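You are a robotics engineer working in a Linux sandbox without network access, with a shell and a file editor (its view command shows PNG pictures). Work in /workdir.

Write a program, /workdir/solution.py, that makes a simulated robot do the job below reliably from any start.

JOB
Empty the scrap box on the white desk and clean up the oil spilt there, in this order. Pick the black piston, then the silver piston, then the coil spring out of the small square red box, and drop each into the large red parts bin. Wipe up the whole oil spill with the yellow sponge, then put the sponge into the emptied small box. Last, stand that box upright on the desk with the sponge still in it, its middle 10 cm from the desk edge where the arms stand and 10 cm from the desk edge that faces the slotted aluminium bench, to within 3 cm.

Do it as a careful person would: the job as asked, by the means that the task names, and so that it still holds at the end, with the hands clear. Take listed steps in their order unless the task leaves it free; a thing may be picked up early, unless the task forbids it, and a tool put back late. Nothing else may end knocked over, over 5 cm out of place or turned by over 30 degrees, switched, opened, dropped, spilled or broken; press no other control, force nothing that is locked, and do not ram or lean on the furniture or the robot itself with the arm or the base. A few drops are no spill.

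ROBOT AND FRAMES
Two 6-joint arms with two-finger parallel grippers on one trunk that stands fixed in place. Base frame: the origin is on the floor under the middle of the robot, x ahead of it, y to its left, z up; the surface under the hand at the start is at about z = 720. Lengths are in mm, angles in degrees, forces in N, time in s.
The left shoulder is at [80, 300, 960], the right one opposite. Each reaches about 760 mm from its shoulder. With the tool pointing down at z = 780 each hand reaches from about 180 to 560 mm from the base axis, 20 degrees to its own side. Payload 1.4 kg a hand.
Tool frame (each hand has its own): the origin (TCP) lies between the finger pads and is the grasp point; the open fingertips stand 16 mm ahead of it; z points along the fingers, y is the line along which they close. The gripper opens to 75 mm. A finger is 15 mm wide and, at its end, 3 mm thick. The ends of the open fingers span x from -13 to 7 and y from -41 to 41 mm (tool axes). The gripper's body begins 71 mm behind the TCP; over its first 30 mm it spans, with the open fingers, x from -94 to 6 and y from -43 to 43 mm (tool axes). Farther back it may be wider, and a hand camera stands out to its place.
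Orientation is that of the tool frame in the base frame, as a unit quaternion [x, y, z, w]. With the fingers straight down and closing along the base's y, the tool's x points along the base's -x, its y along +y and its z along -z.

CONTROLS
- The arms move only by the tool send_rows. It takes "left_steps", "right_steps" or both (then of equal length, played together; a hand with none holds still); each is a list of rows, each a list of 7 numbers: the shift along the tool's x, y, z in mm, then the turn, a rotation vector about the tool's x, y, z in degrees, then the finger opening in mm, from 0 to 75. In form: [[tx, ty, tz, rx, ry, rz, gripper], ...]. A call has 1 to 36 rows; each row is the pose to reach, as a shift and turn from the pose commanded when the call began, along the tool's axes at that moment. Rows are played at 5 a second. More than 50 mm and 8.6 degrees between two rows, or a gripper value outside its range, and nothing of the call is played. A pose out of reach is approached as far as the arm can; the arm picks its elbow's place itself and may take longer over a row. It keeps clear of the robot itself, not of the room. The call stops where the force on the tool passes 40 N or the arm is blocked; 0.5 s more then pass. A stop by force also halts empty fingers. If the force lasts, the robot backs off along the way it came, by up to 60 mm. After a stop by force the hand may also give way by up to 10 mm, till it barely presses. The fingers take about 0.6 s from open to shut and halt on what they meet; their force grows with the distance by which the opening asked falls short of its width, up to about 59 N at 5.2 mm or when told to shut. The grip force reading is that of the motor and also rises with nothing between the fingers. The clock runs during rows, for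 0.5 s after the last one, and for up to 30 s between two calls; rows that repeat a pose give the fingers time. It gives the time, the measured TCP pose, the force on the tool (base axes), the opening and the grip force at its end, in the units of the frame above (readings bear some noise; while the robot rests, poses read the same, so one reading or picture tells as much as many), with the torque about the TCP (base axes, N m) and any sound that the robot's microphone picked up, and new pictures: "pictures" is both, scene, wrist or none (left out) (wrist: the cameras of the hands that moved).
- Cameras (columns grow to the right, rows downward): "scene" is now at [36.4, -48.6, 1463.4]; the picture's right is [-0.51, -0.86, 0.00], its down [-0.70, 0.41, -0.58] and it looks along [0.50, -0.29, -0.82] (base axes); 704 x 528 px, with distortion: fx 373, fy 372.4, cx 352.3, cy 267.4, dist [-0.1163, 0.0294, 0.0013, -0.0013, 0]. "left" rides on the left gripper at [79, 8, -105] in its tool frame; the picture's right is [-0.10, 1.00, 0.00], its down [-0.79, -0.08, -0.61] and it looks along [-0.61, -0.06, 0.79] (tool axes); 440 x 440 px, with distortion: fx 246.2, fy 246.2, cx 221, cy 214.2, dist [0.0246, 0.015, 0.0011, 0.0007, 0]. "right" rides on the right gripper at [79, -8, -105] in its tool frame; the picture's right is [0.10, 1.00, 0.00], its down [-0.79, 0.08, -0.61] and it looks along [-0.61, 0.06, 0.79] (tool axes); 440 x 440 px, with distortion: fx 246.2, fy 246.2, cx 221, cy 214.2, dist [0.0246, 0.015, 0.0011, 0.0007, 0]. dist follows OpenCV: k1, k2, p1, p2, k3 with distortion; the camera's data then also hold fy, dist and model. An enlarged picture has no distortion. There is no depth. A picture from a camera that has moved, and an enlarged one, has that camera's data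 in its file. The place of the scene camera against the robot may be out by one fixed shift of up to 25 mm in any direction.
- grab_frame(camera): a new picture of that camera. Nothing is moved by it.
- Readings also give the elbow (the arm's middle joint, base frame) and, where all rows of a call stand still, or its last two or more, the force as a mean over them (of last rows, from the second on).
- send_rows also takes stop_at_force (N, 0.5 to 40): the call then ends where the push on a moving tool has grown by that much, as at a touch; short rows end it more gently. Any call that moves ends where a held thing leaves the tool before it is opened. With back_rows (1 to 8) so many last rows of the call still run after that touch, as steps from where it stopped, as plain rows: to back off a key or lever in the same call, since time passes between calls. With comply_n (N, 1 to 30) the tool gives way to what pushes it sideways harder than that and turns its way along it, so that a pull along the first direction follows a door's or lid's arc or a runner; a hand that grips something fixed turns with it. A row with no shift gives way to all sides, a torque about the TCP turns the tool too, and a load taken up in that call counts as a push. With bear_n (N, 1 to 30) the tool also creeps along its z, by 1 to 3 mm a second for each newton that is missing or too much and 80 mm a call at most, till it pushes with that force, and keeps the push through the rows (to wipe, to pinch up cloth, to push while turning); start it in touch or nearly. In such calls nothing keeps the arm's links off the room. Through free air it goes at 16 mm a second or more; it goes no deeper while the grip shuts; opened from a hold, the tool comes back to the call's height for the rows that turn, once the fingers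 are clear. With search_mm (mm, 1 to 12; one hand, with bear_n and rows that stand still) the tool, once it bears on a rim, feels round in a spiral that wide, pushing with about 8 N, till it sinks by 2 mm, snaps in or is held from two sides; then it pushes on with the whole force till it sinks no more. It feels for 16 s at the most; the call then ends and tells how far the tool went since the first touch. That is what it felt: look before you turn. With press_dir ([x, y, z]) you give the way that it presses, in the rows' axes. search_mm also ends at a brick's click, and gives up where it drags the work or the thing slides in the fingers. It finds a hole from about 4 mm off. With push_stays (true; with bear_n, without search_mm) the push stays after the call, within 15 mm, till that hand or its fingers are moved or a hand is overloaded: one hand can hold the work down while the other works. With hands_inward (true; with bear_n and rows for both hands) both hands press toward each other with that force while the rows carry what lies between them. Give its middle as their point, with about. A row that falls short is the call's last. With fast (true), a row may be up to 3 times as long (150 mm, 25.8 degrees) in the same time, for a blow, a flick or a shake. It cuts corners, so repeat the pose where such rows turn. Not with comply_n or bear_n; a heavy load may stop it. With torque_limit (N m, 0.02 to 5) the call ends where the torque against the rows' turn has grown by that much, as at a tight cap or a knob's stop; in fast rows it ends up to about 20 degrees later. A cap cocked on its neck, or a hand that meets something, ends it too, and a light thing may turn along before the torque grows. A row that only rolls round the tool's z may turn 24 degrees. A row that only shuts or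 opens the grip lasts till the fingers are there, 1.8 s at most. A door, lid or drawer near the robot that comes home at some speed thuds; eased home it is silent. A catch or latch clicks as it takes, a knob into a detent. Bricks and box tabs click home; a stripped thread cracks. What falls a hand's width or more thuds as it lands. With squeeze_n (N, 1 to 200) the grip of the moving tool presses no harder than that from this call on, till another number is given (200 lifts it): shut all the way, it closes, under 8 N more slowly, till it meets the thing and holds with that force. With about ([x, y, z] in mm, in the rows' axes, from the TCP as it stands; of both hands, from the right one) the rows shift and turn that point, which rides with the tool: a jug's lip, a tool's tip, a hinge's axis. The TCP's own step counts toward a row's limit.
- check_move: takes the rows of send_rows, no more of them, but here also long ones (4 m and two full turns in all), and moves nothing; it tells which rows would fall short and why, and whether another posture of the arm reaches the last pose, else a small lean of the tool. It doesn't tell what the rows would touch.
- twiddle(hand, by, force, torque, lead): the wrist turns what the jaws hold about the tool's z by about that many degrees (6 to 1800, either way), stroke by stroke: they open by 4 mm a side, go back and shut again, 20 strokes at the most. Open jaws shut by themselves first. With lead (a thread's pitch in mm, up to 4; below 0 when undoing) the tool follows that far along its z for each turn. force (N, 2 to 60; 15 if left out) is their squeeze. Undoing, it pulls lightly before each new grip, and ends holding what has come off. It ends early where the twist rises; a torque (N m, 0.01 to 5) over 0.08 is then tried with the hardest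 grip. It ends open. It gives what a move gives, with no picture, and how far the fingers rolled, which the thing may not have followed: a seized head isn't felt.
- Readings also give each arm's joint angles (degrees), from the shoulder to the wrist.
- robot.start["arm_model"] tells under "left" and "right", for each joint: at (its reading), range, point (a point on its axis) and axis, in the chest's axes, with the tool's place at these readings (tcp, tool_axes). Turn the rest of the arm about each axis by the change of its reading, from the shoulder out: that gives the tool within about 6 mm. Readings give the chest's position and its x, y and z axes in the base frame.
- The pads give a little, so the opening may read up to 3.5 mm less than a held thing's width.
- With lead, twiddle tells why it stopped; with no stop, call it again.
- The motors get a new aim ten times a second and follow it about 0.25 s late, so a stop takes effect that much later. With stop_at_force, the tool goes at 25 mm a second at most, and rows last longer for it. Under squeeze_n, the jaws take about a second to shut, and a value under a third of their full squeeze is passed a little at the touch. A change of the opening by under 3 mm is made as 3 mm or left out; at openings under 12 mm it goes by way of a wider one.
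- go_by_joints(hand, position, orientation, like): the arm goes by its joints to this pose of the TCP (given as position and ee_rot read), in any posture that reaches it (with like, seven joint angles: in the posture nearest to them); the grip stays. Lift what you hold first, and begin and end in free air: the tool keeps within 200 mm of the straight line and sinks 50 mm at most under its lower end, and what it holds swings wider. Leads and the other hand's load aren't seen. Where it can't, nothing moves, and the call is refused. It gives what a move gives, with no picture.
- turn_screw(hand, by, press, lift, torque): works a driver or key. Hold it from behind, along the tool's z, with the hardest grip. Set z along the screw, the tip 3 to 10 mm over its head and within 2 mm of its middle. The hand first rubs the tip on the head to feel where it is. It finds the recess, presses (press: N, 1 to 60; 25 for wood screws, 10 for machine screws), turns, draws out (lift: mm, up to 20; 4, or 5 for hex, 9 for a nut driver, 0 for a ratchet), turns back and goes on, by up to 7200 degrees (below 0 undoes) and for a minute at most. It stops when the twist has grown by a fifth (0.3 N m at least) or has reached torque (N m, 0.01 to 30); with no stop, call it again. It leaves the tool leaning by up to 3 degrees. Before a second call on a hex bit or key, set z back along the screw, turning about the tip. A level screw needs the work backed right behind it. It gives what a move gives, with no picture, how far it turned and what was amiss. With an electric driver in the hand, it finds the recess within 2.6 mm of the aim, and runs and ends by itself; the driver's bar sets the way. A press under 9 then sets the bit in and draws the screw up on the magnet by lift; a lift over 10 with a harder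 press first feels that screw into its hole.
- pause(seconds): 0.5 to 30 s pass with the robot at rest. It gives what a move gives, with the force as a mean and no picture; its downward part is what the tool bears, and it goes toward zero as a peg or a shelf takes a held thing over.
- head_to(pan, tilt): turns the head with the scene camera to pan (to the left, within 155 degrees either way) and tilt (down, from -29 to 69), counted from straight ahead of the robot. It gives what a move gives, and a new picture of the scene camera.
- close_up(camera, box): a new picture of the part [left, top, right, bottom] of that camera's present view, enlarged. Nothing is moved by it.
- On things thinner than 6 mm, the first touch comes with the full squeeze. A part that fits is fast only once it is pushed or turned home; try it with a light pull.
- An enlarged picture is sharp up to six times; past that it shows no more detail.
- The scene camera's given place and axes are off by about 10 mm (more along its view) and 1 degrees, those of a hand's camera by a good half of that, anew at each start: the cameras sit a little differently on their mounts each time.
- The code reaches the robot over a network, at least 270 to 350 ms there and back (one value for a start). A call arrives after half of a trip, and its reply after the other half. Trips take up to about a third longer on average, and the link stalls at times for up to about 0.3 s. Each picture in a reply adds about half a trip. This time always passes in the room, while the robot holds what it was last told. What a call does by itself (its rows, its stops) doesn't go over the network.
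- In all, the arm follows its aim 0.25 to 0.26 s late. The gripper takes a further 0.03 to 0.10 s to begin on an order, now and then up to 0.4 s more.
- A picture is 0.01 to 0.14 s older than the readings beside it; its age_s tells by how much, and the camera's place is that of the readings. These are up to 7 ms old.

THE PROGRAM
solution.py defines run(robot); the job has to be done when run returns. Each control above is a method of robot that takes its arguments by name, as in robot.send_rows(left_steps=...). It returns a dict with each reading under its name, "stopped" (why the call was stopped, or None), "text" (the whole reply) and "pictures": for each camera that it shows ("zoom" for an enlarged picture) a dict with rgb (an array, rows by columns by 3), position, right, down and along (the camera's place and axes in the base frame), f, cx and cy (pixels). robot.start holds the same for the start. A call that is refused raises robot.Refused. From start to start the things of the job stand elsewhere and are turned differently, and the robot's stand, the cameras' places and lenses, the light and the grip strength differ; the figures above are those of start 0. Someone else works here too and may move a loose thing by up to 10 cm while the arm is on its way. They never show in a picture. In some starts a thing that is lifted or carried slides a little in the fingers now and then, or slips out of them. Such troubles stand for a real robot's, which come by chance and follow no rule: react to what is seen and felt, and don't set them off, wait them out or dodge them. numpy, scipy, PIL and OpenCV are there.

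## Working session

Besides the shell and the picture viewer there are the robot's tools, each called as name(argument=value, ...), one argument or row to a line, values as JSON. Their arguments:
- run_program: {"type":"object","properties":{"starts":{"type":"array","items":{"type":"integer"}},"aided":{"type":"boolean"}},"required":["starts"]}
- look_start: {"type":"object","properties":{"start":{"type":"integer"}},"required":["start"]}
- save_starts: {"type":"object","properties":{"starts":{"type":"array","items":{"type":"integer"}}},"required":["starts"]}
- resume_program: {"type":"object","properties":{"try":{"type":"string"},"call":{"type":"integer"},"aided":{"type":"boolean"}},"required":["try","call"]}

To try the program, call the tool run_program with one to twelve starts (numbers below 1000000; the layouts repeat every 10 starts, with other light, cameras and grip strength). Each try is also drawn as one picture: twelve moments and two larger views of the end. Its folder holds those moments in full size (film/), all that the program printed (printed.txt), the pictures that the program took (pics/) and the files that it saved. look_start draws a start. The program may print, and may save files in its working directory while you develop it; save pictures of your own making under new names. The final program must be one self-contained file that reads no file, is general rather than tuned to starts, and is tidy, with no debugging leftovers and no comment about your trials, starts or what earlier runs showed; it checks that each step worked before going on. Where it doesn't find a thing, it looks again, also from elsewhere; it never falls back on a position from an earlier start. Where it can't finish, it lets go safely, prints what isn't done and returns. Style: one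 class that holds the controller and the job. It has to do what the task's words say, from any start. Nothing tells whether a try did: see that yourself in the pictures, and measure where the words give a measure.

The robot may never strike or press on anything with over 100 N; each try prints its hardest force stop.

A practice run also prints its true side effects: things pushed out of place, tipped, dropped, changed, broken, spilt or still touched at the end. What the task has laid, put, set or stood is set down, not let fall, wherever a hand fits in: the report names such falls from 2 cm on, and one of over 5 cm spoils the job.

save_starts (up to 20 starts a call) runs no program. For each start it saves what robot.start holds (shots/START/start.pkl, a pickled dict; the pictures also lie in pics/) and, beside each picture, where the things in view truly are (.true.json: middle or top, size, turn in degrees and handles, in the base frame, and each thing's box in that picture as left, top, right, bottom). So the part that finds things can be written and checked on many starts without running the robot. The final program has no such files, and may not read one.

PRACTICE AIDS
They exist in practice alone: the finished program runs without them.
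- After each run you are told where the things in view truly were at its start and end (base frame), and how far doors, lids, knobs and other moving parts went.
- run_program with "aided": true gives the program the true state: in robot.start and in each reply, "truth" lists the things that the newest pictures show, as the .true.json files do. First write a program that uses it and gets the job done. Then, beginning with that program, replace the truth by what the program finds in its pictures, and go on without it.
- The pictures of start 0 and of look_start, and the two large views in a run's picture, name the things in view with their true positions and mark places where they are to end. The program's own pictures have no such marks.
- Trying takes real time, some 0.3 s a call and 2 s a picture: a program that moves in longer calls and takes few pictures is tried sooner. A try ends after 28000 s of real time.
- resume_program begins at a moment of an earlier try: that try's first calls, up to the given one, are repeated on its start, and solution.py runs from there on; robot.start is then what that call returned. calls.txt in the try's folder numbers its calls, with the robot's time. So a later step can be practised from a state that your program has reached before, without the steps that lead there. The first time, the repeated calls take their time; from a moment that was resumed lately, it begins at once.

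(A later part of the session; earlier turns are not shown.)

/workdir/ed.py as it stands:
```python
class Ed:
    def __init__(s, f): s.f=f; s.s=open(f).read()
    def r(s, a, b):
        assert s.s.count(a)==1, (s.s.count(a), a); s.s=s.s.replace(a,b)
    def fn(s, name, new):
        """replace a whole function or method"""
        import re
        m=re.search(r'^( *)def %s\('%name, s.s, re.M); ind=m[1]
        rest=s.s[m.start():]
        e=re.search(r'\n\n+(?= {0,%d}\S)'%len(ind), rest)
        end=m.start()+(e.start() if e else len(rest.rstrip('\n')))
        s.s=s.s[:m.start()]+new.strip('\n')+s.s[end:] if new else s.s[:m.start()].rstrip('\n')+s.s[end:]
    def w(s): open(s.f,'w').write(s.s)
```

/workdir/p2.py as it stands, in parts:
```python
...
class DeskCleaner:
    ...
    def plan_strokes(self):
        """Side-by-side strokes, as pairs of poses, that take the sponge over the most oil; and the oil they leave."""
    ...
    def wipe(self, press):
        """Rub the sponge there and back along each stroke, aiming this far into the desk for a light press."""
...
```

```bash
cd /workdir && sed -n 1,420p p2.py
```

```text
# ---------------------------------------------------------------- the controller and the job

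class DeskCleaner:
    def __init__(self, robot):
        self.robot = robot
        start = robot.start
        model = start["arm_model"]["right"]
        chest, chest_axes = np.array(start["chest position"]), np.array(start["chest axes"])
        used = np.any(model["axis"], axis=1)
        limits = np.array(model["range"])[used] + [5, -5]
        limits[2, 0] = 36                                   # keep the elbow well bent
        self.arm = SimpleNamespace(at=np.array(model["at"])[used], limits=limits, used=used,
                                   pivots=np.array(model["point"])[used] @ chest_axes + chest,
                                   hinges=unit(np.array(model["axis"])[used] @ chest_axes),
                                   tcp=np.array(model["tcp"]) @ chest_axes + chest,
                                   axes=(np.array(model["tool_axes"]) @ chest_axes).T)
        self.slant, self.rise = np.eye(3), np.zeros(3)      # the true hand pose against its reading
        self.command = None                                 # the joint angles that the motors aim at, if known
        self.trunk = 153.0                                  # the x that the hand camera keeps from the robot's trunk
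        self.take_readings(start)
        self.opening = min(self.width, 75.0)
        camera = view_of(start["pictures"]["right"])
        self.gains = {"right": white_balance(camera.rgb)}
        camera.eye, camera.axes = (camera.eye - self.position) @ self.axes, self.axes.T @ camera.axes
        self.hand_camera, self.camera_mount = camera, camera.eye
        self.head_camera, self.head_shift = None, np.zeros(3)
        self.box = self.bin = self.sponge = self.edges = self.goal = None
        self.first_overview = self.last_overview = None
        self.spill = self.oil = np.zeros((0, 3))            # where oil was at first, and where it still is
        self.held, self.hold = None, None                   # what the hand holds, and how
        self.parts = list(PARTS)                            # those that are not yet in the bin
        self.doubts = []                                    # what may be amiss, though the job went on

    # ------------------------------------------------------------ arm

    def take_readings(self, reply):
        self.position = np.array(reply["right_position"], float)
        self.axes = Rotation.from_quat(reply["right_ee_rot"]).as_matrix()
        self.joints = np.array(reply["right_joint angles"])[self.arm.used]
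        self.width, self.grip = reply["right_grip_width"], reply["right_grip_force"]

    @property
    def pose(self):
        return pose_of(self.position + self.rise, self.slant @ self.axes)

    def bearing(self, point):
        x, y = point[:2] - self.arm.pivots[0, :2]
        return np.degrees(np.arctan2(y, x))

    def kinematics(self, joints):
        """The tool's position, axes and Jacobian for each set of joint angles."""
        spin, shift = np.tile(np.eye(3), (len(joints), 1, 1)), np.zeros((len(joints), 3))
        pivots, hinges = [], []
        for pivot, hinge, angle in zip(self.arm.pivots, self.arm.hinges, (joints - self.arm.at).T):
            pivots.append(spin @ pivot + shift)
            hinges.append(spin @ hinge)
            spin = spin @ turn(angle[:, None] * hinge)
            shift = pivots[-1] - spin @ pivot
        tcp = spin @ self.arm.tcp + shift
        columns = [np.c_[np.radians(np.cross(hinge, tcp - pivot)), hinge] for pivot, hinge in zip(pivots, hinges)]
        return tcp, spin @ self.arm.axes, np.stack(columns, -1)

    def solve(self, poses):
        """The joint angles that come nearest to each pose, and by how much they miss it or it is too near the trunk."""
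        def toward(error, pull):
            return np.linalg.solve(pull @ pull.transpose(0, 2, 1) + 0.05 * np.eye(6), pull @ error[..., None])[..., 0]

        position, axes = poses[:, :3] - self.rise, self.slant.T @ axes_of(poses)
        low, high = np.minimum(self.arm.limits[:, 0], self.joints), np.maximum(self.arm.limits[:, 1], self.joints)
        joints, weight = np.tile(self.arm.at.clip(low, high), (len(poses), 1)), np.array([1, 1, 1, 4, 4, 4.0])
        for _ in range(16):
            tcp, tool, jacobian = self.kinematics(joints)
            error = np.c_[position - tcp, rotvec_of(axes @ tool.transpose(0, 2, 1))] * weight
            pull = jacobian.transpose(0, 2, 1) * weight
            free = np.where(toward(error, pull) > 0, joints < high, joints > low)
            step = toward(error, pull * free[..., None])
            joints = np.clip(joints + step * 20 / np.maximum(abs(step).max(1, keepdims=True), 20), low, high)
        x, _, z = np.moveaxis(position[..., None] + axes @ np.transpose([[112, -30, -145], [112, 14, -145]]), 1, 0)
        return joints, length(error) + (self.trunk - np.interp(z, [890, 930], [0, 40]) - x).max(1).clip(0)

    def best(self, poses, merit, lift=0.0):
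        """The index of the pose with the most merit that is within reach, also when lifted; None if there is none."""
        order = np.argsort(-merit)[:np.isfinite(merit).sum()]
        for chunk in np.split(order, range(150, len(order), 150)) if len(order) else []:
            fine = self.solve(poses[chunk])[1] + self.solve(poses[chunk] + lift * UP)[1] < 1
            if fine.any():
                return chunk[fine.argmax()]
        return None

    def room(self, poses, opening, touching=None):
        """For each pose, the hand's distance from the things on the desk. The fingers may touch the named one."""
        gaps = [np.full(len(poses), 100.0)]
        for name, place, size, spare in (("bin", self.bin, BIN, 12), ("box", self.box, BOX, 0), ("sponge", self.sponge, SPONGE, 0)):
            if place is not None and name != self.held:
                points = placed(walls(size, size[0] / 10, np.linspace(size[2], 15, size[2] // 35 + 1)), place)
                gaps.append(body_gap(points, poses, self.hold.block if self.held and name != touching else None) - spare)
                if name != touching:
                    gaps.append(finger_gap(points, poses, opening) - spare)
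        return np.min(gaps, 0)

    def send(self, rows, **options):
        """Play the rows. Returns why they were stopped or fell short, or None."""
        reply = self.robot.send_rows(right_steps=[[*map(float, row), float(self.opening)] for row in rows], **options)
        self.take_readings(reply)
        stop = reply["stopped"] or next((why for what, why in reply.items() if "out of reach" in what), None)
        if stop:
            self.command = None
            self.trunk += 8 * ("robot's body" in stop)
        return stop

    def follow(self, steps):
        """Go along the poses of one call, leading each joint by its friction lag. Returns why that failed, or None."""
        joints, _ = self.solve(np.vstack([self.pose, steps]))
        lags = [np.zeros(6) if self.command is None else self.command - joints[0]]
        for change in np.diff(joints, axis=0):
            lags.append(np.clip(lags[-1] + 10 * change, -JOINT_LAG, JOINT_LAG))
        position, axes, jacobian = self.kinematics(joints + lags)
        stop = self.send(np.c_[(position - position[0]) @ axes[0], rotvec_of(axes[0].T @ axes)][1:])
        behind = np.r_[position[-1] - self.position, rotvec_of(axes[-1] @ self.axes.T)]
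        if not stop and length(behind[:3]) > 30:            # take the command back to where the hand is
            back, stop = -(behind.reshape(2, 3) @ axes[-1]).ravel(), "the hand is held up"
            self.send(np.linspace(0, back, 3 + int(max(length(back[:3]) / 40, length(back[3:]) / 7)))[1:])
        if stop:
            self.command = None
            return stop
        sag = np.linalg.solve(jacobian[-1], behind) - lags[-1]
        self.command = joints[-1] + lags[-1] - (sag if self.command is None else sag.clip(-JOINT_LAG, JOINT_LAG) / 2)
        return None

    def move(self, *poses, speed=150.0, restarts=3):
        """Go smoothly through the poses. False if the arm was stopped on the way."""
        path = np.array([self.pose, *poses])
        legs = np.diff(path, axis=0)
        times = np.r_[0, np.cumsum(np.maximum(length(legs[:, :3]) / speed, abs(legs[:, 3:]).sum(1) / 27) + 1e-3)]
        share = np.r_[np.linspace(0, 1, int(times[-1] * 5) + 6), 1, 1]
        clock = times[-1] * share ** 2 * (3 - 2 * share)
        steps = np.array([np.interp(clock, times, column) for column in path.T]).T
        for first in range(1, len(steps), 36):
            stop = self.follow(steps[first:first + 36])
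            if stop:                                        # the robot may also stop for a lost load that is still there
                now = clock[length((steps - self.pose)[:, :3]).argmin()]
                go_on = restarts > 0 and "left the tool" in stop and self.grips()
                return go_on and self.move(*path[1:][times[1:] >= now], speed=speed, restarts=restarts - 1)
        return True

    def settle(self, pose, speed=60.0, within=(3, 1.5, 4)):
        """Get to a nearby pose, to within these distances along the tool's axes. False if the hand is held up."""
        for _ in range(3):
            off = self.pose - pose
            if (abs(off[:3] @ axes_of(pose)) < within).all() and length(off[3:]) < 2:
                break
            if not self.move(pose, speed=speed) or length((self.pose - pose)[:3]) > 10:
                return False
        return length((self.pose - pose)[:3]) < 7

    def travel(self, goal):
        """Go to a pose by the shortest way that keeps clear of the things on the desk."""
        def span(route):
            return length(np.diff(route[:, :3], axis=0)).sum()

        if self.command is None and self.pose[2] < PARK[2]:
            self.lift(15)
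        start, routes = self.pose, []
        for lift, early, late in product((0, 25, 55, 100, 150), (0, 0.2, 0.4, 0.6, 1), (0, 0.4, 0.6, 0.8, 1)):
            if early <= late:
                routes.append(start + np.outer([0, early, late, 1], goal - start))
                routes[-1][1:3, 2] = max(start[2], goal[2]) + lift
        least, chosen = np.inf, None
        for route in sorted(routes, key=span):
            if span(route) >= least:
                break
            along = np.concatenate([np.linspace(a, b, 14) for a, b in zip(route, route[1:])])
            room = self.room(along, self.width)
            wanted = np.min([room[end] - 1 + 0.3 * (length((along - along[end])[:, :3]) - 30).clip(0) for end in (0, -1)], 0)
            cost = span(route) + 100 * (wanted.clip(max=15) - room).clip(0).max()
            if cost < least:
                cost += 100 * max(self.solve(along)[1].max() - 1, 0)
            if cost < least:
                least, chosen = cost, route
        return self.move(*chosen[1:], speed=110.0 if self.held else 150.0)

    def lift(self, height):
        goal = self.pose + height * UP
        for _ in range(3):
            if self.pose[2] < goal[2] - 5:
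                self.move(goal, speed=70.0)

    def park(self):
        """Take the arm out of the head camera's way. What it holds stays low over the bare desk."""
        pose = self.plan_set_down(self.free_spots(), PARK[:2] + [80, -60]) + 25 * UP if self.holds() else PARK
        if length(self.pose - pose) > 20:
            self.travel(pose)

    # ------------------------------------------------------------ holding things

    def set_fingers(self, opening, squeeze=25):
        self.opening = opening
        for _ in range(3):
            if not self.send(np.zeros((2, 6)), squeeze_n=squeeze):
                break

    def take_hold(self, name, place, shape):
        """Close the fingers on the thing at this place and note how it sits in the hand."""
        inside = in_tool_axes(np.vstack([place[:3], placed(shape, place)]), self.pose[None])[0]
        self.hold = SimpleNamespace(foot=inside[0], block=(inside.min(0), inside.max(0)), tilt=self.pose[4:], opening=self.opening)
        self.set_fingers(18.0 if name == "sponge" else 0.0, squeeze=200 if name in ("sponge", "box") else 25)
        self.held = name
        return self.holds()

    def grips(self):
        """Whether the fingers' readings fit the thing that they took."""
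        return {None: False, "sponge": self.grip > 2, "box": 0.6 < self.width < 15}.get(self.held, 3 < self.width < 26)

    def holds(self):
        """Whether the hand holds something. If it has lost its load, the fingers open again."""
        if self.held and not self.grips():
            self.let_go()
        return self.held is not None

    def let_go(self, opening=None):
        self.held = None
        self.set_fingers(opening or self.hold.opening)

    def poses_over(self, points, yaws):
        """Hand poses that stand the held thing on the points."""
        return poses_at(points, np.c_[yaws, np.tile(self.hold.tilt, (len(yaws), 1))], self.hold.foot)

    def plan_set_down(self, spots, near):
        """A pose that stands the held thing on one of the desk's spots, as near to a point as there is room."""
        spots = spots[np.argsort(length(spots - near))[:40]]
        options = np.array([[*spot, DESK, self.bearing(spot) + yaw] for spot in spots for yaw in range(-90, 91, 15)])
        poses = self.poses_over(options[:, :3], options[:, 3])
        merit = (10 * np.minimum(self.room(poses, self.hold.opening), 15) - length(options[:, :2] - near)
                 - 0.2 * abs(poses[:, 3] - self.pose[3]))
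        choice = self.best(poses, merit, lift=50)
        if choice is None:
            raise RuntimeError(f"there is no place within reach for the {self.held}")
        return poses[choice]

    def set_down(self, spots):
        """Stand the held thing on the nearest of these spots of the desk."""
        pose = self.plan_set_down(spots, self.pose[:2])
        for _ in range(3):
            arrived = self.travel(pose + 18 * UP)
            if not self.holds():
                break
            if arrived:
                self.move(pose - 4 * UP, speed=30.0)
                self.let_go()
                break
        self.lift(50)

    # ------------------------------------------------------------ cameras

    def close_up(self, camera, wide, points):
        """An enlarged picture, white-balanced, of the part of a camera's view that holds the points."""
        size = np.array(wide.rgb.shape[1::-1])
        pixels = project(wide, points).clip(0, size)
        span = size * np.clip((np.ptp(pixels, axis=0) / size).max(), 1 / 7, 0.95)
        low = np.clip((pixels.min(0) + pixels.max(0) - span) / 2, 0, size - span)
        view = view_of(self.robot.close_up(camera=camera, box=[int(v) for v in (*low, *(low + span))])["pictures"]["zoom"])
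        gains = self.gains.setdefault(camera, white_balance(view.rgb))
        view.rgb = np.minimum(view.rgb * gains, 255 * gains.min())
        return view

    def head_view(self, points):
        view = self.close_up("scene", self.head_camera, np.asarray(points) - self.head_shift)
        view.eye += self.head_shift
        return view

    def shift_head_camera(self, shift):
        self.head_shift += shift
        self.first_overview.eye += shift

    def on_hand(self, view):
        """The view, placed where the hand camera is now."""
        axes = axes_of(self.pose)
        return SimpleNamespace(**{**vars(view), "eye": self.pose[:3] + axes @ self.hand_camera.eye, "axes": axes @ self.hand_camera.axes})

    def hand_view(self, points):
        view = self.close_up("right", self.on_hand(self.hand_camera), points)
        self.axes = view.axes @ self.hand_camera.axes.T     # the picture's readings are newer than the last move's
        self.position = view.eye - self.axes @ self.camera_mount
        return self.on_hand(view)

    def from_tool(self, points):
        return np.asarray(points) @ axes_of(self.pose).T + self.pose[:3]

    def finger_mask(self, view):
        mask = np.zeros(view.rgb.shape[:2], bool)
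        for side, heights in product((1, -1), ((-1, 23), (23, 62))):
            points = [[x, side * (self.width / 2 + y), 16 - h] for h in heights
                      for x in (7.5, finger_back(h)) for y in (-1, finger_thickness(h) + 1.5)]
            mask |= silhouette(view, self.from_tool(points))
        return mask

    def fingertip_pixel(self, view, tip):
        """The pixel of the fingertip that should lie at this point of the tool, or None."""
        found = project(view, self.from_tool(tip))
        ahead = project(view, self.from_tool(tip - self.hand_camera.axes[:, 1] * [1, 0, 1])) - found
        scale, ahead, light = length(ahead), unit(ahead), view.rgb.max(-1)
        pixels = np.moveaxis(np.indices(light.shape)[::-1], 0, -1)
        for reach, level in ((32, 0.25), (7, 0.5)):
            near = length(pixels - found) < reach * scale
            dark, bright = np.percentile(light[near], [2, 60])
            finger = pixels[largest(near & (light < dark + level * (bright - dark)) & (redness(view.rgb) < 0.15))]
            if len(finger) < reach * scale ** 2 or dark > 0.7 * bright:
                return None
            out = finger @ ahead
            end = np.sort(out)[-3:].mean()
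            middle = finger[out > end - 1.5 * scale].mean(0)
            found = middle + ahead * (end - middle @ ahead)
        return found

    def calibrate_hand_camera(self):
        """Find where the camera sits on the hand from the fingertips, seen twice against the bare desk."""
        self.set_fingers(75.0)
        spots, eyes = self.free_spots(), []
        for yaw in (-10, 10, -45, 45, 0, -75, 75):
            angles = [[self.bearing(spot) + yaw, 0, 0] for spot in spots]
            poses = poses_at(np.c_[spots, np.full(len(spots), DESK)], angles, [-33, 4, 80])
            choice = self.best(poses, np.where(self.room(poses, 75) > 15, -length(spots - self.goal), -np.inf))
            if choice is None:
                continue
            self.travel(poses[choice])
            tips = np.array([(TIP + [0, self.width / 2, 0]) * [1, side, 1] for side in (1, -1)])
            view = self.hand_view(self.from_tool(tips * [1, 1.8, 1]))
            pixels = [self.fingertip_pixel(view, tip) for tip in tips]
            if any(pixel is None for pixel in pixels):
                continue
            across = [np.eye(3) - np.outer(way, way) for way in unit(rays(view, pixels)) @ axes_of(self.pose)]
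            eye = np.linalg.solve(sum(across), sum(a @ tip for a, tip in zip(across, tips)))
            if length(across[0] @ (tips[0] - eye)) > 2 or length(eye - self.hand_camera.eye) > 45:
                continue
            for other in eyes:
                if length(eye - other) < 2:
                    self.hand_camera.eye = (eye + other) / 2
                    return
            eyes.append(eye)
        raise RuntimeError("the hand camera doesn't show the fingertips clearly")

    # ------------------------------------------------------------ finding things

    def overview(self):
        return self.head_view([[x, y, DESK] + self.head_shift for x, y in product(*WORK_AREA)])

    def overviews(self, *at_hand):
        """Head pictures of the work area to search in turn: those at hand, then new ones, at last from other angles."""
        yield from at_hand
        for pan, tilt in ((0, 0), (0, 0), (8, 4), (-8, -4)):
            self.park()
            if self.head_camera is None or pan:
                self.head_camera = view_of(self.robot.head_to(pan=HEAD[0] + pan, tilt=HEAD[1] + tilt)["pictures"]["scene"])
            yield self.overview()

    def survey(self):
        """With the arm out of the way, find the bin, the box and the sponge."""
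        for view in self.overviews():
            area = shows_work_area(view)
            red = is_red(view.rgb) & area
            found_bin = fit_block(view, largest(red), BIN, rise=0.0 if self.first_overview else 3.0)
            if found_bin is None:
                continue
            if self.first_overview is None:                 # the bin's size in the picture tells the camera's true height
                self.first_overview = view
                self.shift_head_camera([0, 0, DESK - found_bin[2]])
                found_bin[2] = DESK
            box = fit_block(view, largest(red & ~silhouette(view, placed(corners(BIN, 6), found_bin))), BOX)
            if box is None:
                continue
            self.bin, self.box, self.last_overview = found_bin, box, view
            loose = self.held != "sponge" and not self.sponge_in_box(view)
            self.sponge = self.locate_sponge(view, largest(is_yellow(view.rgb) & area)) if loose else None
            return view
        raise RuntimeError("the parts bin and the small box are not both in sight")

    def find_goal(self):
        """Find the point 10 cm from the desk's near edge and from its left edge, which faces the aluminium bench."""
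        for view in self.overviews(self.survey()):
            for inside in (self.box, self.sponge, self.bin - [170, 0, 0, 0]):
                near = inside is not None and find_desk_edge(view, inside, 180)
                left = near and find_desk_edge(view, inside[:2] + near[0] * (near[1] - near[0] @ inside[:2] - 110), 90)
                if left and abs(near[0] @ left[0]) < 0.06:
                    self.edges = np.array([near[0], left[0]])
                    self.goal = np.linalg.solve(self.edges, [near[1] - 100, left[1] - 100])
                    return
        raise RuntimeError("the desk's edges are not in sight")

    def on_desk(self, points, margin):
        return ((points[..., :2] - self.goal) @ self.edges.T < 100 - margin).all(-1)

    def free_spots(self):
        """Points within reach and well away from the oil that have bare desk all around them."""
        grid = level_grid(np.r_[self.goal, DESK], 560, 5)
        first, last = (np.nan_to_num(sample(view.rgb, project(view, grid))) for view in (self.first_overview, self.last_overview))
        desk = self.on_desk(grid, 0)
        light = np.maximum(first.mean(-1), last.mean(-1))   # the arm may hide what was bare at first
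        bare = desk & ~is_coloured(last) & (light > 0.55 * np.percentile(light[desk], 90))
        room, spots = 5 * ndimage.distance_transform_edt(bare)[::4, ::4].ravel(), grid[::4, ::4, :2].reshape(-1, 2)
        room = np.minimum(room, length(spots[:, None] - self.spill[::5, :2]).min(1, initial=999) - 60)
        room[length(spots - self.arm.pivots[0, :2]) > 500] = 0
        return spots[room >= min(room.max() - 12, 75)]

    def locate_box(self, view, within=45):
        """The box near where it was last seen: its foot's middle and its axes, or None."""
        red = is_red(view.rgb)
        red &= ~silhouette(view, placed(corners(BIN, 10), self.bin)) | silhouette(view, placed(corners(BOX, 3), self.box))
        red &= silhouette(view, placed(corners(BOX, within), self.box))
        place = fit_block(view, red, BOX, guess=self.box, rise=8.0)
        if place is None:
            return None
        place[3] = self.box[3] + wrap(place[3] - self.box[3], 90)
        foot, axes, share = refine_box(view, place)
        return (foot, axes) if share > 0.35 and axes[2, 2] > 0.98 else None

    def locate_sponge(self, view, yellow):
        """The sponge's place, or None. It is only a rough one if the sponge doesn't lie flat on the desk."""
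        if len(points_of(view, yellow, DESK)) < 30:
```

```bash
cd /workdir && sed -n 420,912p p2.py; cat p3.py; cat exp.py
```

```text
        if len(points_of(view, yellow, DESK)) < 30:
            return None
        on_box = abs(local(points_of(view, yellow, DESK + BOX[2]).mean(0), self.box)[:2]).max() < BOX[0] / 2 - 5
        place = None if on_box else fit_block(view, yellow, SPONGE, rise=2.0 if view.eye[2] < DESK + 400 else 0.0)
        if place is None:
            foot = DESK + (25 if on_box else 0)
            points = points_of(view, yellow, foot + 16, 2.0)[:, :2]
            x, y = np.linalg.eigh(np.cov(points.T))[1][:, 1]
            place = np.r_[points.mean(0), foot, np.degrees(np.arctan2(y, x))]
        return place

    def see_box(self, margin=14):
        """Measure the box with the hand camera. As it stands level, it also tells the hand's true height and tilt."""
        view = self.hand_view(placed(corners(BOX, margin), self.box))
        found = self.locate_box(view, margin + 30)
        if found is None or abs(self.rise[2] + DESK - found[0][2]) > 30:
            return None
        foot, axes = found
        level = turn(np.degrees(np.cross(axes[:, 2], [0, 0, 1])))
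        foot = self.pose[:3] + level @ (foot - self.pose[:3])
        self.slant, self.rise = level @ self.slant, self.rise + [0, 0, DESK - foot[2]]
        self.box = np.r_[foot[:2], DESK, self.box[3] + wrap(rotvec_of(level @ axes)[2] - self.box[3])]
        return self.on_hand(view)

    def look_at(self, point, half, side=0):
        """Bring the hand camera steeply over a place of this half-width, from the given side if the arm can."""
        options = np.array(list(product(range(-90, 91, 15), (0, 8, 16, 24, 32), (185, 215, 260))), float)
        angles = np.c_[self.bearing(point) + options[:, 0], options[:, 1], np.zeros(len(options))]
        back = half + (options[:, 2] - 35) * np.tan(np.radians(options[:, 1]))
        way = np.radians(angles[:, 0])
        eyes = np.c_[point[0] - back * np.cos(way), point[1] - back * np.sin(way), DESK + options[:, 2]]
        poses = poses_at(eyes, angles, self.hand_camera.eye)
        sight = local(np.linspace(point[:3], eyes, 8)[1:5], self.bin)
        past_bin = (abs(sight[..., :2]) - np.array(BIN[:2]) / 2).max(-1).min(0)
        merit = (10 * np.minimum(self.room(poses, self.width), 18) + 3 * np.minimum(past_bin, 25)
                 - back - options[:, 2] / 2 - 0.5 * abs(options[:, 0] - side))
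        choice = self.best(poses, merit)
        return choice is not None and self.travel(poses[choice])

    def look_into_box(self, side=0):
        """A hand picture of the box from above. If the box has gone from its place, the head looks for it."""
        for attempt in range(4):
            self.look_at(self.box, 58, side + (0, 0, 60, -60)[attempt])
            for _ in range(3):
                before, view = self.box, self.see_box()
                if view and length((self.box - before)[:2]) < 10:
                    return view
                if not (view or self.see_box(margin=70)):
                    break
            self.survey()
        raise RuntimeError("the hand camera doesn't find the small box")

    def align_head_camera(self):
        """Shift the head camera's place so that it sees the box where the hand does."""
        for _ in range(3):
            found = self.locate_box(self.head_view(placed(corners(BOX, 35), self.box)))
            self.look_into_box()
            by_hand = self.box
            self.park()
            again = self.locate_box(self.head_view(placed(corners(BOX, 55), self.box)))
            if found and again and length((found[0] - again[0])[:2]) < 10:
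                self.shift_head_camera(by_hand[:3] - (found[0] + again[0]) / 2)
                return
            self.survey()
        raise RuntimeError("head and hand cameras don't agree on the small box")

    def bin_stays(self):
        """Whether the bin is still where it was last seen. The arm may hide part of it."""
        view = self.overview()
        known = silhouette(view, placed(corners(BIN, 14), self.bin)) | silhouette(view, placed(corners(BOX, 25), self.box))
        stray = largest(is_red(view.rgb) & shows_work_area(view) & ~known)
        return stray.sum() < 1200 * pixels_per_mm(view, self.bin) ** 2

    def home_in(self, pose, anchor, sight, offsets):
        """Come down toward a pose that is planned around a thing's place, sighting the thing at each offset from it.

        Returns the pose as corrected, or None if the thing has gone from its place or the hand was held up."""
        inside, yaw = local(pose[:3], anchor), pose[3] - anchor[3]
        if not self.travel(pose + offsets[0]):
            return None
        for offset in offsets:
            for _ in range(3):
                place = sight() if self.settle(pose + offset) else None
                if place is None or length((place - anchor)[:2]) > 20 or abs(place[3] - anchor[3]) > 12:
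                    return None
                before, pose = pose, np.r_[placed(inside, place), place[3] + yaw, pose[4:]]
                if length((pose - before)[:2]) < 4:
                    break
            self.settle(pose + offset)
        return pose

    def sight_box(self):
        return None if self.see_box() is None else self.box

    def rim(self):
        return placed(walls(BOX, 3, [BOX[2] - BOX_WALL / 2, BOX[2] / 2], BOX_WALL / 2), self.box)

    def leave_box(self):
        """Draw the fingers out over the box's rim. If the box comes along, set it back and free the fingers."""
        for _ in range(3):
            low, known = self.pose, (self.rise, self.slant, self.box)
            self.lift(17)
            if self.see_box() is None or self.rise[2] > known[0][2] - 9:
                break
            self.rise, self.slant, self.box = known
            self.move(low, speed=30.0)
            self.let_go(None if self.held else max(self.width - 5, 8))
        self.lift(DESK + BOX[2] + 45 - self.pose[2])

    # ------------------------------------------------------------ the parts

    def parts_in_box(self, view):
        inner = BOX[0] - 2 * BOX_WALL - 2.5
        visible = silhouette(view, placed(corners((inner, inner, 0)) + [0, 0, BOX[2] - 1], self.box)) & ~self.finger_mask(view)
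        floor, scale, sought, found = self.box[:3] + [0, 0, BOX_FLOOR], pixels_per_mm(view, self.box), list(self.parts), {}
        while sought:                                       # the clearest part first, so that no other is matched to it
            part = max((match_part(view, name, visible, floor, 36, in_box=True) for name in sought), key=lambda part: part.score)
            sought.remove(part.name)
            if part.score > 0.68 and part.strength > 0.35:
                found[part.name] = part
                shape = silhouette(view, placed(part_rings(part.name, part.lying).reshape(-1, 3), part.place))
                visible &= ~ndimage.binary_dilation(shape, iterations=int(scale) + 1)
        return found

    def plan_pinch(self, part, others, tried):
        """The hand pose and opening that leave the fingers the most room around a part, unlike the poses tried."""
        cylinders, rings = PARTS[part.name], part_rings(part.name, part.lying)
        if part.lying:
            across = part.place[3] + np.array([-10, 0, 10, 170, 180, 190])
            holds = [(ring.mean((0, 1)), 2 * radius, across) for ring, (_, _, radius) in zip(rings, cylinders)]
            holds.append(((rings[0, 0].mean(0) + rings[-1, -1].mean(0)) / 2, cylinders[-1][1] + 2, across + 90))
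        else:
            holds = [([0, 0, cylinders[-1][1] - 6.5], 2 * cylinders[-1][2], self.bearing(part.place) + np.arange(-105, 106, 7.5))]
        # How much wider than the part the fingers open, and how far off their middle it sits in x and y.
        jaws = ((6, 0, 0), (8, 0, 0), (10, 0, 0), (13, 0, 0), (8, 0, 1.5), (8, 0, -1.5), (10, 4, 0), (10, -3, 0))
        options = np.array([[*placed(point, part.place), wrap(yaw), pitch, lean, width + spare, *aside, 0]
                            for point, width, yaws in holds for yaw, pitch, lean, (spare, *aside) in
                            product(yaws, (0, 8, 16, 24, 32, 40), (-21, -14, -7, 0, 7, 14, 21), jaws)])
        openings = options[:, 6]
        poses = poses_at(options[:, :3], options[:, 3:6], PAD + options[:, 7:])
        axes = axes_of(poses)
        lowest = poses[:, 2] + axes[:, 2] @ [6.5, 0, 16] - abs(axes[:, 2, 1]) * (openings / 2 + 2)
        raised = np.maximum(part.place[2] + 1 - lowest, 0)
        poses += raised[:, None] * UP
        points = [placed(part_rings(p.name, p.lying, 4)[:, :, ::2].reshape(-1, 3), p.place) for p in [part, *others]]
        gap = np.min([finger_gap(points[0], poses, openings), finger_gap(self.rim(), poses, openings, True) - BOX_WALL / 2,
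                      *(finger_gap(other, poses, openings, True) for other in points[1:])], 0)
        merit = (np.minimum(gap, 6) - 0.1 * abs(poses[:, 5]) - 0.05 * poses[:, 4] - 0.7 * raised - 0.35 * abs(options[:, 7])
                 - 0.008 * abs(poses[:, 3] - self.bearing(part.place)))
        for pose in tried:
            merit -= 2 * ((length((poses - pose)[:, :2]) < 15) & (abs(poses - pose)[:, 3] < 25))
        for good in np.array_split(np.argsort(-merit), 5):
            room = self.room(poses[good], openings[good], touching="box")
            choice = self.best(poses[good], np.where(room > -15, merit[good] + np.minimum(room, 8), -np.inf), lift=55)
            if choice is not None:
                return poses[good[choice]], openings[good[choice]]
        raise RuntimeError(f"the {part.name} lies out of reach")

    def stray_spots(self, view):
        """Points of the desk at which a small thing lies that wasn't there at first."""
        scale = pixels_per_mm(view, self.box)
        level = ground(view, DESK)
        before = sample(darkness(self.first_overview, 40 * scale), project(self.first_overview, level))
        new = darkness(view, 40 * scale) - grown(np.nan_to_num(before, nan=9), 1)
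        hand = silhouette(view, self.from_tool(list(product((-115, 130), (-75, 75), (-280, 30)))))
        things = silhouette(view, placed(corners(BIN), self.bin)) | silhouette(view, placed(corners(BOX), self.box))
        area = self.on_desk(level, 0) & in_work_area(level) & ~hand & ~things & ~grown(is_coloured(view.rgb), 2)
        labels, count = ndimage.label(ndimage.binary_closing((new > 0.12) & area))
        index = np.arange(1, count + 1)
        sizes = ndimage.sum(labels > 0, labels, index) / scale ** 2
        order = np.argsort(-ndimage.sum(new, labels, index))
        middles = [np.argwhere(labels == index[i]).mean(0)[::-1] for i in order if 60 < sizes[i] < 1500]
        return [np.r_[on_plane(view, middle, DESK + 8)[:2], DESK] for middle in middles[:3]]

    def part_on_desk(self, name, spot):
        """The part, if the hand camera shows it near this spot of the desk."""
        view = self.hand_view(placed(corners((90, 90, 22)), np.r_[spot[:3], 0]))
        scale = pixels_per_mm(view, spot)
        visible = ~self.finger_mask(view) & ~grown(without_details(is_coloured(view.rgb), 3.5 * scale) > 0, 1.5 * scale)
        part = match_part(view, name, visible, spot, 25, in_box=False)
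        return part if part.score > 0.65 and part.strength > 0.42 else None

    def search_desk(self, name, side, thorough):
        """Look for the part where the head sees something new and, if thorough, where things block its view."""
        view = self.survey()
        spots = self.stray_spots(view)
        for place, distance in ((self.box, 62), (self.sponge, 42)):
            if thorough and place is not None:
                spots.append(np.r_[place[:2] + distance * unit(place[:2] - view.eye[:2]), DESK])
        for spot in spots:
            part = self.look_at(spot, 35, side) and self.part_on_desk(name, spot)
            if part:
                return part
        return None

    def pick_part(self, part, others, tried):
        """One attempt to get the part into the fingers."""
        def sight_in_box():
            view = self.see_box()
            again = view and self.parts_in_box(view).get(part.name)
            moved = again and again.score > 0.85 and length(local(again.place[:3], self.box) - inside) > 8
            return None if view is None or moved else self.box

        def sight_on_desk():
            again = self.part_on_desk(part.name, part.place)
            return again and np.r_[again.place[:3], part.place[3]]

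        in_box, inside = part.place[2] > DESK, local(part.place[:3], self.box)
        pose, opening = self.plan_pinch(part, others, tried)
        tried.append(pose)
        self.set_fingers(opening)
        back = np.r_[-17 * axes_of(pose)[:, 2], 0, 0, 0]
        offsets = [back + (DESK + BOX[2] + 32 - pose[2] - back[2]) * UP, back]
        pose = self.home_in(pose, *((self.box, sight_in_box) if in_box else (part.place, sight_on_desk)), offsets)
        if pose is not None and self.settle(pose, speed=30.0, within=(2.5, 2.5, 2.5)):
            self.take_hold(part.name, part.place, part_rings(part.name, part.lying).reshape(-1, 3))
        if in_box:
            self.leave_box()
        else:
            self.lift(40)
        return self.holds()

    def plan_drop(self):
        """A pose low over the middle of the bin, or as near to it as the arm reaches."""
        options = np.array(list(product((-30, -15, 0, 15, 30), range(-70, 71, 20), (-40, -15, 10, 35, 60),
                                        (-30, 0, 30), (10, 25, 35, 45, 55, 65, 75))), float)
        points = placed(options[:, :3] + [0, 0, BIN[2]], self.bin)
        poses = poses_at(points, np.c_[self.bearing(self.bin) + options[:, 3], options[:, 4], np.zeros(len(points))], [0, 0, 18])
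        inside = (np.array(BIN[:2]) / 2 - abs(options[:, :2])).min(1)
        merit = inside - 0.1 * abs(options[:, 1]) - 0.3 * options[:, 2] - 0.2 * abs(options[:, 3]) - 0.4 * options[:, 4]
        choice = self.best(poses, np.where(self.room(poses, 40) > 5, merit, -np.inf), lift=60)
        if choice is None:
            raise RuntimeError("the parts bin is out of reach")
        return poses[choice]

    def over_bin(self):
        return (abs(local(self.from_tool([0, 0, 18]), self.bin)[:2]) < np.array(BIN[:2]) / 2 - 20).all()

    def drop_into_bin(self):
        """Carry the held part to the bin and drop it there. False if it was lost on the way."""
        for _ in range(5):
            pose = self.plan_drop()
            above = pose + max(DESK + BIN[2] + 55 - pose[2], 0) * UP
            arrived = self.travel(above) and self.holds() and self.bin_stays() and self.move(pose, speed=80.0)
            landed = (arrived or not self.holds()) and self.over_bin() and self.bin_stays()
            if landed:
                self.let_go(35.0)
            self.lift(above[2] - self.pose[2])
            if not self.holds():
                return landed
            self.survey()
            if not self.holds():
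                return False
        raise RuntimeError("the hand doesn't get to the parts bin")

    def scrap_part(self, name):
        """Bring a part into the bin, from the box or from wherever it has fallen."""
        tried, carried, unseen = [], False, 0
        for side in (0, 0, 70, -70) * 3:
            others = self.parts_in_box(self.look_into_box(side))
            part = others.pop(name, None) or self.search_desk(name, side, thorough=unseen > 0)
            unseen = 0 if part else unseen + 1
            if unseen == 3 and carried:
                self.doubts.append(f"the {name} slipped on its way and was not seen again, so it may not be in the parts bin")
                break
            if part and self.pick_part(part, list(others.values()), tried):
                tried, carried = [], True
                if self.drop_into_bin() and not self.search_desk(name, side, thorough=False):
                    break
        else:
            raise RuntimeError(f"the {name} is not to be found or doesn't stay in the fingers")
        self.parts.remove(name)

    # ------------------------------------------------------------ the sponge and the oil

    def sight_sponge(self):
        view = self.hand_view(placed(corners(SPONGE, 30), self.sponge))
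        place = self.locate_sponge(view, is_yellow(view.rgb))
        if place is None:
            return None
        if place[2] < DESK + 15:                            # lying on the desk, it tells the hand's true height
            self.rise, place[2] = self.rise + [0, 0, DESK - place[2]], DESK
        self.sponge = np.r_[place[:3], self.sponge[3] + wrap(place[3] - self.sponge[3], 180)]
        return self.sponge

    def sponge_in_hand(self):
        """The pixels that the held sponge covers in the hand camera's picture of the fingers."""
        return is_yellow(self.hand_view(self.from_tool(list(product((-40, 50), (-35, 35), (-10, 40))))).rgb)

    def pick_sponge(self):
        """One attempt to take the sponge by its waist."""
        if self.sponge is None:
            return False
        angles = np.array([[wrap(self.sponge[3] + flip), pitch, 0] for flip in (0, 180) for pitch in (30, 24, 20, 16, 8, 0)])
        poses = poses_at(self.sponge[:3] + [0, 0, 14], angles, PAD)
        merit = (10 * np.minimum(self.room(poses, 52, "sponge"), 3) - abs(angles[:, 1] - 24)
                 - 0.1 * abs(angles[:, 0] - self.bearing(self.sponge)))
        choice = self.best(poses, merit, lift=60)
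        if choice is None:
            raise RuntimeError("the sponge lies out of reach")
        self.set_fingers(52.0)
        pose = self.home_in(poses[choice], self.sponge, self.sight_sponge, [55 * UP, 22 * UP])
        if pose is not None and self.settle(pose, speed=40.0, within=(2.5, 3, 2.5)):
            self.take_hold("sponge", self.sponge, corners(SPONGE) * [0.87, 1.05, 1])
        self.lift(18 if self.held else 50)
        if self.holds():
            self.hold.looks = self.sponge_in_hand() & (self.sponge[2] < DESK + 15)
        return self.holds()

    def sponge_sits_well(self):
        """Whether the sponge was taken flat from the desk and hasn't slid in the fingers since."""
        now = self.sponge_in_hand()
        return (now & self.hold.looks).sum() > 0.75 * (now | self.hold.looks).sum()

    def find_spill(self):
        for view in self.overviews(self.first_overview):
            level = ground(view, DESK)
            stains, _ = oil_stains(view, self.on_desk(level, 8) & in_work_area(level))
            self.spill = self.oil = points_of(view, largest(stains), DESK)
            if len(self.spill) > 20:
                return
        raise RuntimeError("the oil is not in sight")

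    def look_for_oil(self):
        """Update the points of the desk on which there is oil; hidden ones count as before. Returns their share of the spill."""
        self.survey()
        low, high = self.spill.min(0) - 55, self.spill.max(0) + 55
        view = self.head_view([[x, y, DESK] for x, y in product(*zip(low[:2], high[:2]))])
        level = ground(view, DESK)
        oil, hidden = oil_stains(view, self.on_desk(level, 8) & ((level > low) & (level < high)).all(-1))
        if len(self.oil):
            self.oil = self.oil[sample(hidden, project(view, self.oil)[None])[0] > 0]
        self.oil = np.vstack([self.oil, points_of(view, oil, DESK)])
        return len(self.oil) / len(self.spill)

    def plan_strokes(self):
        """Side-by-side strokes, as pairs of poses, that take the sponge over the most oil; and the oil they leave."""
        middle, plans = self.oil.mean(0), []
        for yaw in self.bearing(middle) + np.arange(-105, 91, 15):
            frame = np.r_[middle, yaw]
            across, along, _ = local(self.oil, frame).T
            span = max(np.ptp(across) - 16, 0)
            strokes, left, tight = [], np.ones(len(self.oil), bool), 0
            for lane in (across.min() + across.max() - span) / 2 + np.linspace(0, span, int(np.ceil(span / 26)) + 1):
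                under = abs(across - lane) < 24
                if not under.any():
                    continue
                first, last = along[under].min(), along[under].max()
                steps = np.arange(first - 30, last + 31, 3)
                points = placed([[lane, step, 0] for step in steps], frame)
                poses = self.poses_over(points, np.full(len(steps), yaw))
                room = self.room(poses, self.width)
                wanted = np.interp(steps.clip(first, last), steps, room - 2).clip(-5, 10)   # no nearer to things than the oil asks
                fine = largest((room > wanted) & self.on_desk(points, 22) & (self.solve(poses)[1] < 1))
                tight += np.where(fine, (10 - room).clip(0) / 15, 1).mean()
                if fine.sum() > 5:
                    strokes.append(poses[fine][[0, -1] if room[fine][0] > room[fine][-1] else [-1, 0]])
                    left &= ~(under & (along > steps[fine][0] - 8) & (along < steps[fine][-1] + 8))
            cost = left.sum() + 50 * left.mean() + 10 * tight + len(strokes) + abs(yaw - self.pose[3]) / 30
            plans.append((cost, strokes, self.oil[left]))
        return min(plans, key=lambda plan: plan[0])[1:]

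    def wipe(self, press):
        """Rub the sponge there and back along each stroke, aiming this far into the desk for a light press."""
        strokes, left = self.plan_strokes()
        for start, end in strokes:
            if self.travel(start + 18 * UP):
                self.move(start - press * UP, end - press * UP, speed=60.0)
                self.move(start - press * UP, start + 18 * UP, speed=60.0)
                self.lift(start[2] + 18 - self.pose[2])
            if not self.holds():
                return
        self.oil = left

    def box_near_oil(self):
        return (abs(local(self.oil, self.box)[:, :2]).max(1) < BOX[0] / 2 + 8).any()

    def wipe_up(self):
        for attempt in range(10):
            if not self.look_for_oil():
                return
            if self.box_near_oil():                         # lay the sponge down, then stand the box aside
                if self.holds() or self.pick_box():
                    self.set_down(self.free_spots())
            elif self.holds() or self.pick_sponge():
                self.wipe(press=4.5 + attempt / 2)
        if self.look_for_oil() > 0.05:
            raise RuntimeError("the sponge can't be held or doesn't get the oil off")
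        if len(self.oil):
            self.doubts.append("a trace of oil doesn't come off the desk")

    def sponge_in_box(self, view):
        """Whether the picture shows the sponge, and only within the box's rim."""
        yellow = is_yellow(view.rgb) & silhouette(view, placed(corners(BOX, 40), self.box))
        inside = silhouette(view, placed(corners((*BOX[:2], 0), 2) + [0, 0, BOX[2]], self.box))
        return (yellow & inside).sum() > max(0.97 * yellow.sum(), 700 * pixels_per_mm(view, self.box) ** 2)

    def lower_into_box(self):
        """One attempt to lay the held sponge on the box's floor."""
        poses = self.poses_over(self.box[:3] + [0, 0, BOX_FLOOR], wrap(self.box[3] + np.arange(4) * 90))
        merit = 10 * np.minimum(self.room(poses, 45, "box"), 10) - abs(poses[:, 3] - self.bearing(self.box))
        choice = self.best(poses, merit, lift=50)
        if choice is None:
            raise RuntimeError("the small box stands out of reach")
        heights = np.arange(12.0)[:, None] * UP             # as low as the fingers have room to open
        lowest = heights[min((finger_gap(self.rim(), poses[choice] + heights, 45) < BOX_WALL / 2 + 2.5).sum(), 11)]
        if self.home_in(poses[choice], self.box, self.sight_box, [48 * UP, lowest]) is not None:
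            self.let_go(45.0)
        self.leave_box()

    def pack_sponge(self):
        for _ in range(8):
            if self.holds() or self.pick_sponge():
                if self.sponge_sits_well():
                    self.lower_into_box()
                else:
                    self.set_down(self.free_spots())
            if self.sponge_in_box(self.survey()):
                return
        raise RuntimeError("the sponge doesn't go into the small box")

    # ------------------------------------------------------------ the box

    def pick_box(self):
        """One attempt to take the box by the middle of a wall, beside the sponge if that lies in it."""
        view = self.look_into_box()
        inside = silhouette(view, placed(corners(BOX), self.box))
        sponge = np.vstack([self.box[:3], points_of(view, is_yellow(view.rgb) & inside, DESK + BOX_FLOOR + SPONGE[2], 2.0)])
        options = np.array([[*placed([0, (BOX[1] - BOX_WALL) / 2, BOX[2] - 13], self.box + [0, 0, 0, wall]),
                             wrap(self.box[3] + wall + flip), pitch, 0]
                            for wall, flip, pitch in product((0, 90, 180, 270), (0, 180), (0, 8, 16, 24))])
        poses = poses_at(options[:, :3], options[:, 3:], PAD)
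        merit = (np.minimum(finger_gap(sponge, poses, 14), 3) + np.minimum(self.room(poses, 14, "box"), 10)
                 - 0.05 * abs(poses[:, 4] - 16) - 0.03 * abs(poses[:, 3] - self.bearing(self.box)))
        choice = self.best(poses, merit, lift=40)
        if choice is None:
            raise RuntimeError("the small box stands out of reach")
        self.set_fingers(14.0)
        pose = self.home_in(poses[choice], self.box, self.sight_box, [32 * UP, 8 * UP])
        if pose is not None and self.settle(pose, speed=30.0, within=(3, 3, 3)):
            self.take_hold("box", self.box, corners(BOX))
        self.lift(18 if self.held else 45)
        return self.holds()

    def place_box(self):
        """Stand the box at the goal, and again with a corrected aim if the head camera sees it off."""
        aim = self.goal
        for attempt in range(6):
            if self.pick_box():
                self.set_down(aim[None])
            if not self.sponge_in_box(self.survey()):
                self.pack_sponge()
            off = self.box[:2] - self.goal
            if length(off) < 14 + 2 * attempt:
                return
            if length(self.box[:2] - aim) < 35:
                aim = aim - off
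        raise RuntimeError("the small box doesn't get to its place")

    # ------------------------------------------------------------ the job

    def prepare(self):
        self.find_goal()
        self.calibrate_hand_camera()
        self.align_head_camera()
        self.find_goal()
        self.find_spill()

    def withdraw(self):
        """Set down what the hand still holds and take the arm away."""
        try:
            if self.holds():
                self.set_down(self.free_spots())
            self.park()
        except (RuntimeError, self.robot.Refused) as trouble:
            print(f"The arm could not be taken away: {trouble}.")

    def do_job(self):
        steps = [("look over the desk", self.prepare),
                 *((f"drop the {name} into the parts bin", partial(self.scrap_part, name)) for name in PARTS),
                 ("wipe up the oil", self.wipe_up),
                 ("put the sponge into the small box", self.pack_sponge),
                 ("stand the small box at the desk's corner", self.place_box)]
        for done, (_, step) in enumerate(steps):
            try:
                step()
            except (RuntimeError, self.robot.Refused) as trouble:
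                self.withdraw()
                print(f"Stopped, as {trouble}. Not done: {'; '.join(what for what, _ in steps[done:])}.")
                return
        for doubt in self.doubts:
            print(f"Perhaps not done: {doubt}.")
        print("The rest of the job is done." if self.doubts else "The job is done.")


def run(robot):
    DeskCleaner(robot).do_job()

def run(robot):
    import sys; sys.path.insert(0, '/workdir')
    import dev
    tap, log = dev.instrument(globals(), robot)
    job = DeskCleaner(tap)
    dev.watch_hold(globals(), job, tap)
    job.do_job()
```

```bash
cd /workdir && cp p2.py tmp/p2_before_gap.py && python3 - <<'E'
from ed import Ed
e=Ed('p2.py')
e.r('''    def plan_strokes(self):
        """Side-by-side strokes, as pairs of poses, that take the sponge over the most oil; and the oil they leave."""''','''    def plan_strokes(self, gap):
        """Side-by-side strokes (pairs of poses) over the most oil that keep this gap from things; and the oil they leave."""''')
e.r('room - 2).clip(-5, 10)   # no nearer','room - 2).clip(gap, 10)   # no nearer')
e.r('''    def wipe(self, press):''','''    def wipe(self, press, gap):''')
e.r('strokes, left = self.plan_strokes()','strokes, left = self.plan_strokes(gap)')
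e.r('''                self.wipe(press=4.5 + attempt / 2)''','''                self.wipe(press=4.5 + attempt / 2, gap=max(4 - 5 * attempt, -5))''')
e.w()
E
cat p1.py p2.py exp.py > solution.py; python3 -c "import ast;ast.parse(open('solution.py').read())"; cat summ.py | head -50; ls runs | tail -12
```

```text
import sys,re,glob,numpy as np,collections
np.set_printoptions(suppress=True, precision=0, linewidth=200)
for d in sys.argv[1:]:
    t=open(f'{d}/log.txt').read(); out=[]; n=0; last={}; held=None; w=0
    for l in t.split('\n'):
        m=re.match(r'  #(\d+)',l)
        if m:
            n=int(m[1])
            if 'stopped in' in l: out.append(f'STOP#{n}:'+re.search(r'\): (.{0,22})',l)[1].replace('the held thing left th','left'))
        if l.startswith(('SLIP','RELOC','SHORT')): out.append(f'[{l}#{n}]')
        m=re.match(r'take_hold\(([a-z ]*),.*True',l)
        if m: held=m[1]
        m=re.match(r'   TRUTH ([a-z ]*) \[(.*)\]',l)
        if m:
            p=np.array(m[2].split(),float); k=m[1]
            if k in last:
                dp=p-last[k]; nm={'large piston':'black piston','small piston':'silver piston','reject box':'box'}.get(k,k)
                if nm!=held and 'piston' not in nm*int(np.hypot(*dp[:2])<15) and 'spring' not in nm*int(np.hypot(*dp[:2])<15) and not(held=='box' and k=='sponge') and np.hypot(*dp[:2])>4 and (nm not in t[:t.find(f'  #{n} ')].split('scrap_part(',1)[-1] or True) and f'scrap_part({nm})' not in t[:t.find(f'  #{n} ')]: out.append(f'MOVED#{n}:{nm}{dp[:3]}')
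            last[k]=p
        m=re.match(r'(pick_part|drop_into_bin|pick_sponge|wipe|lower_into_box|pick_box|set_down|search_desk|sponge_sits_well)\(.*-> (.*)',l)
        if m:
            if m[1]=='search_desk':
                out.append('-' if m[2]=='None' else f'found#{n}'); continue
            out.append({'pick_part':'P','drop_into_bin':'D','pick_sponge':'S','wipe':'W','lower_into_box':'L','pick_box':'B','set_down':'down','sponge_sits_well':'sits'}[m[1]]+(f'!#{n}' if m[2]=='False' else ''))
    print(d.split('/')[-1], n, ' '.join(out))
026_start147
026_start149
027_start114
027_start129
027_start132
027_start133
027_start135
027_start136
027_start138
027_start139
027_start150
027_start151
```

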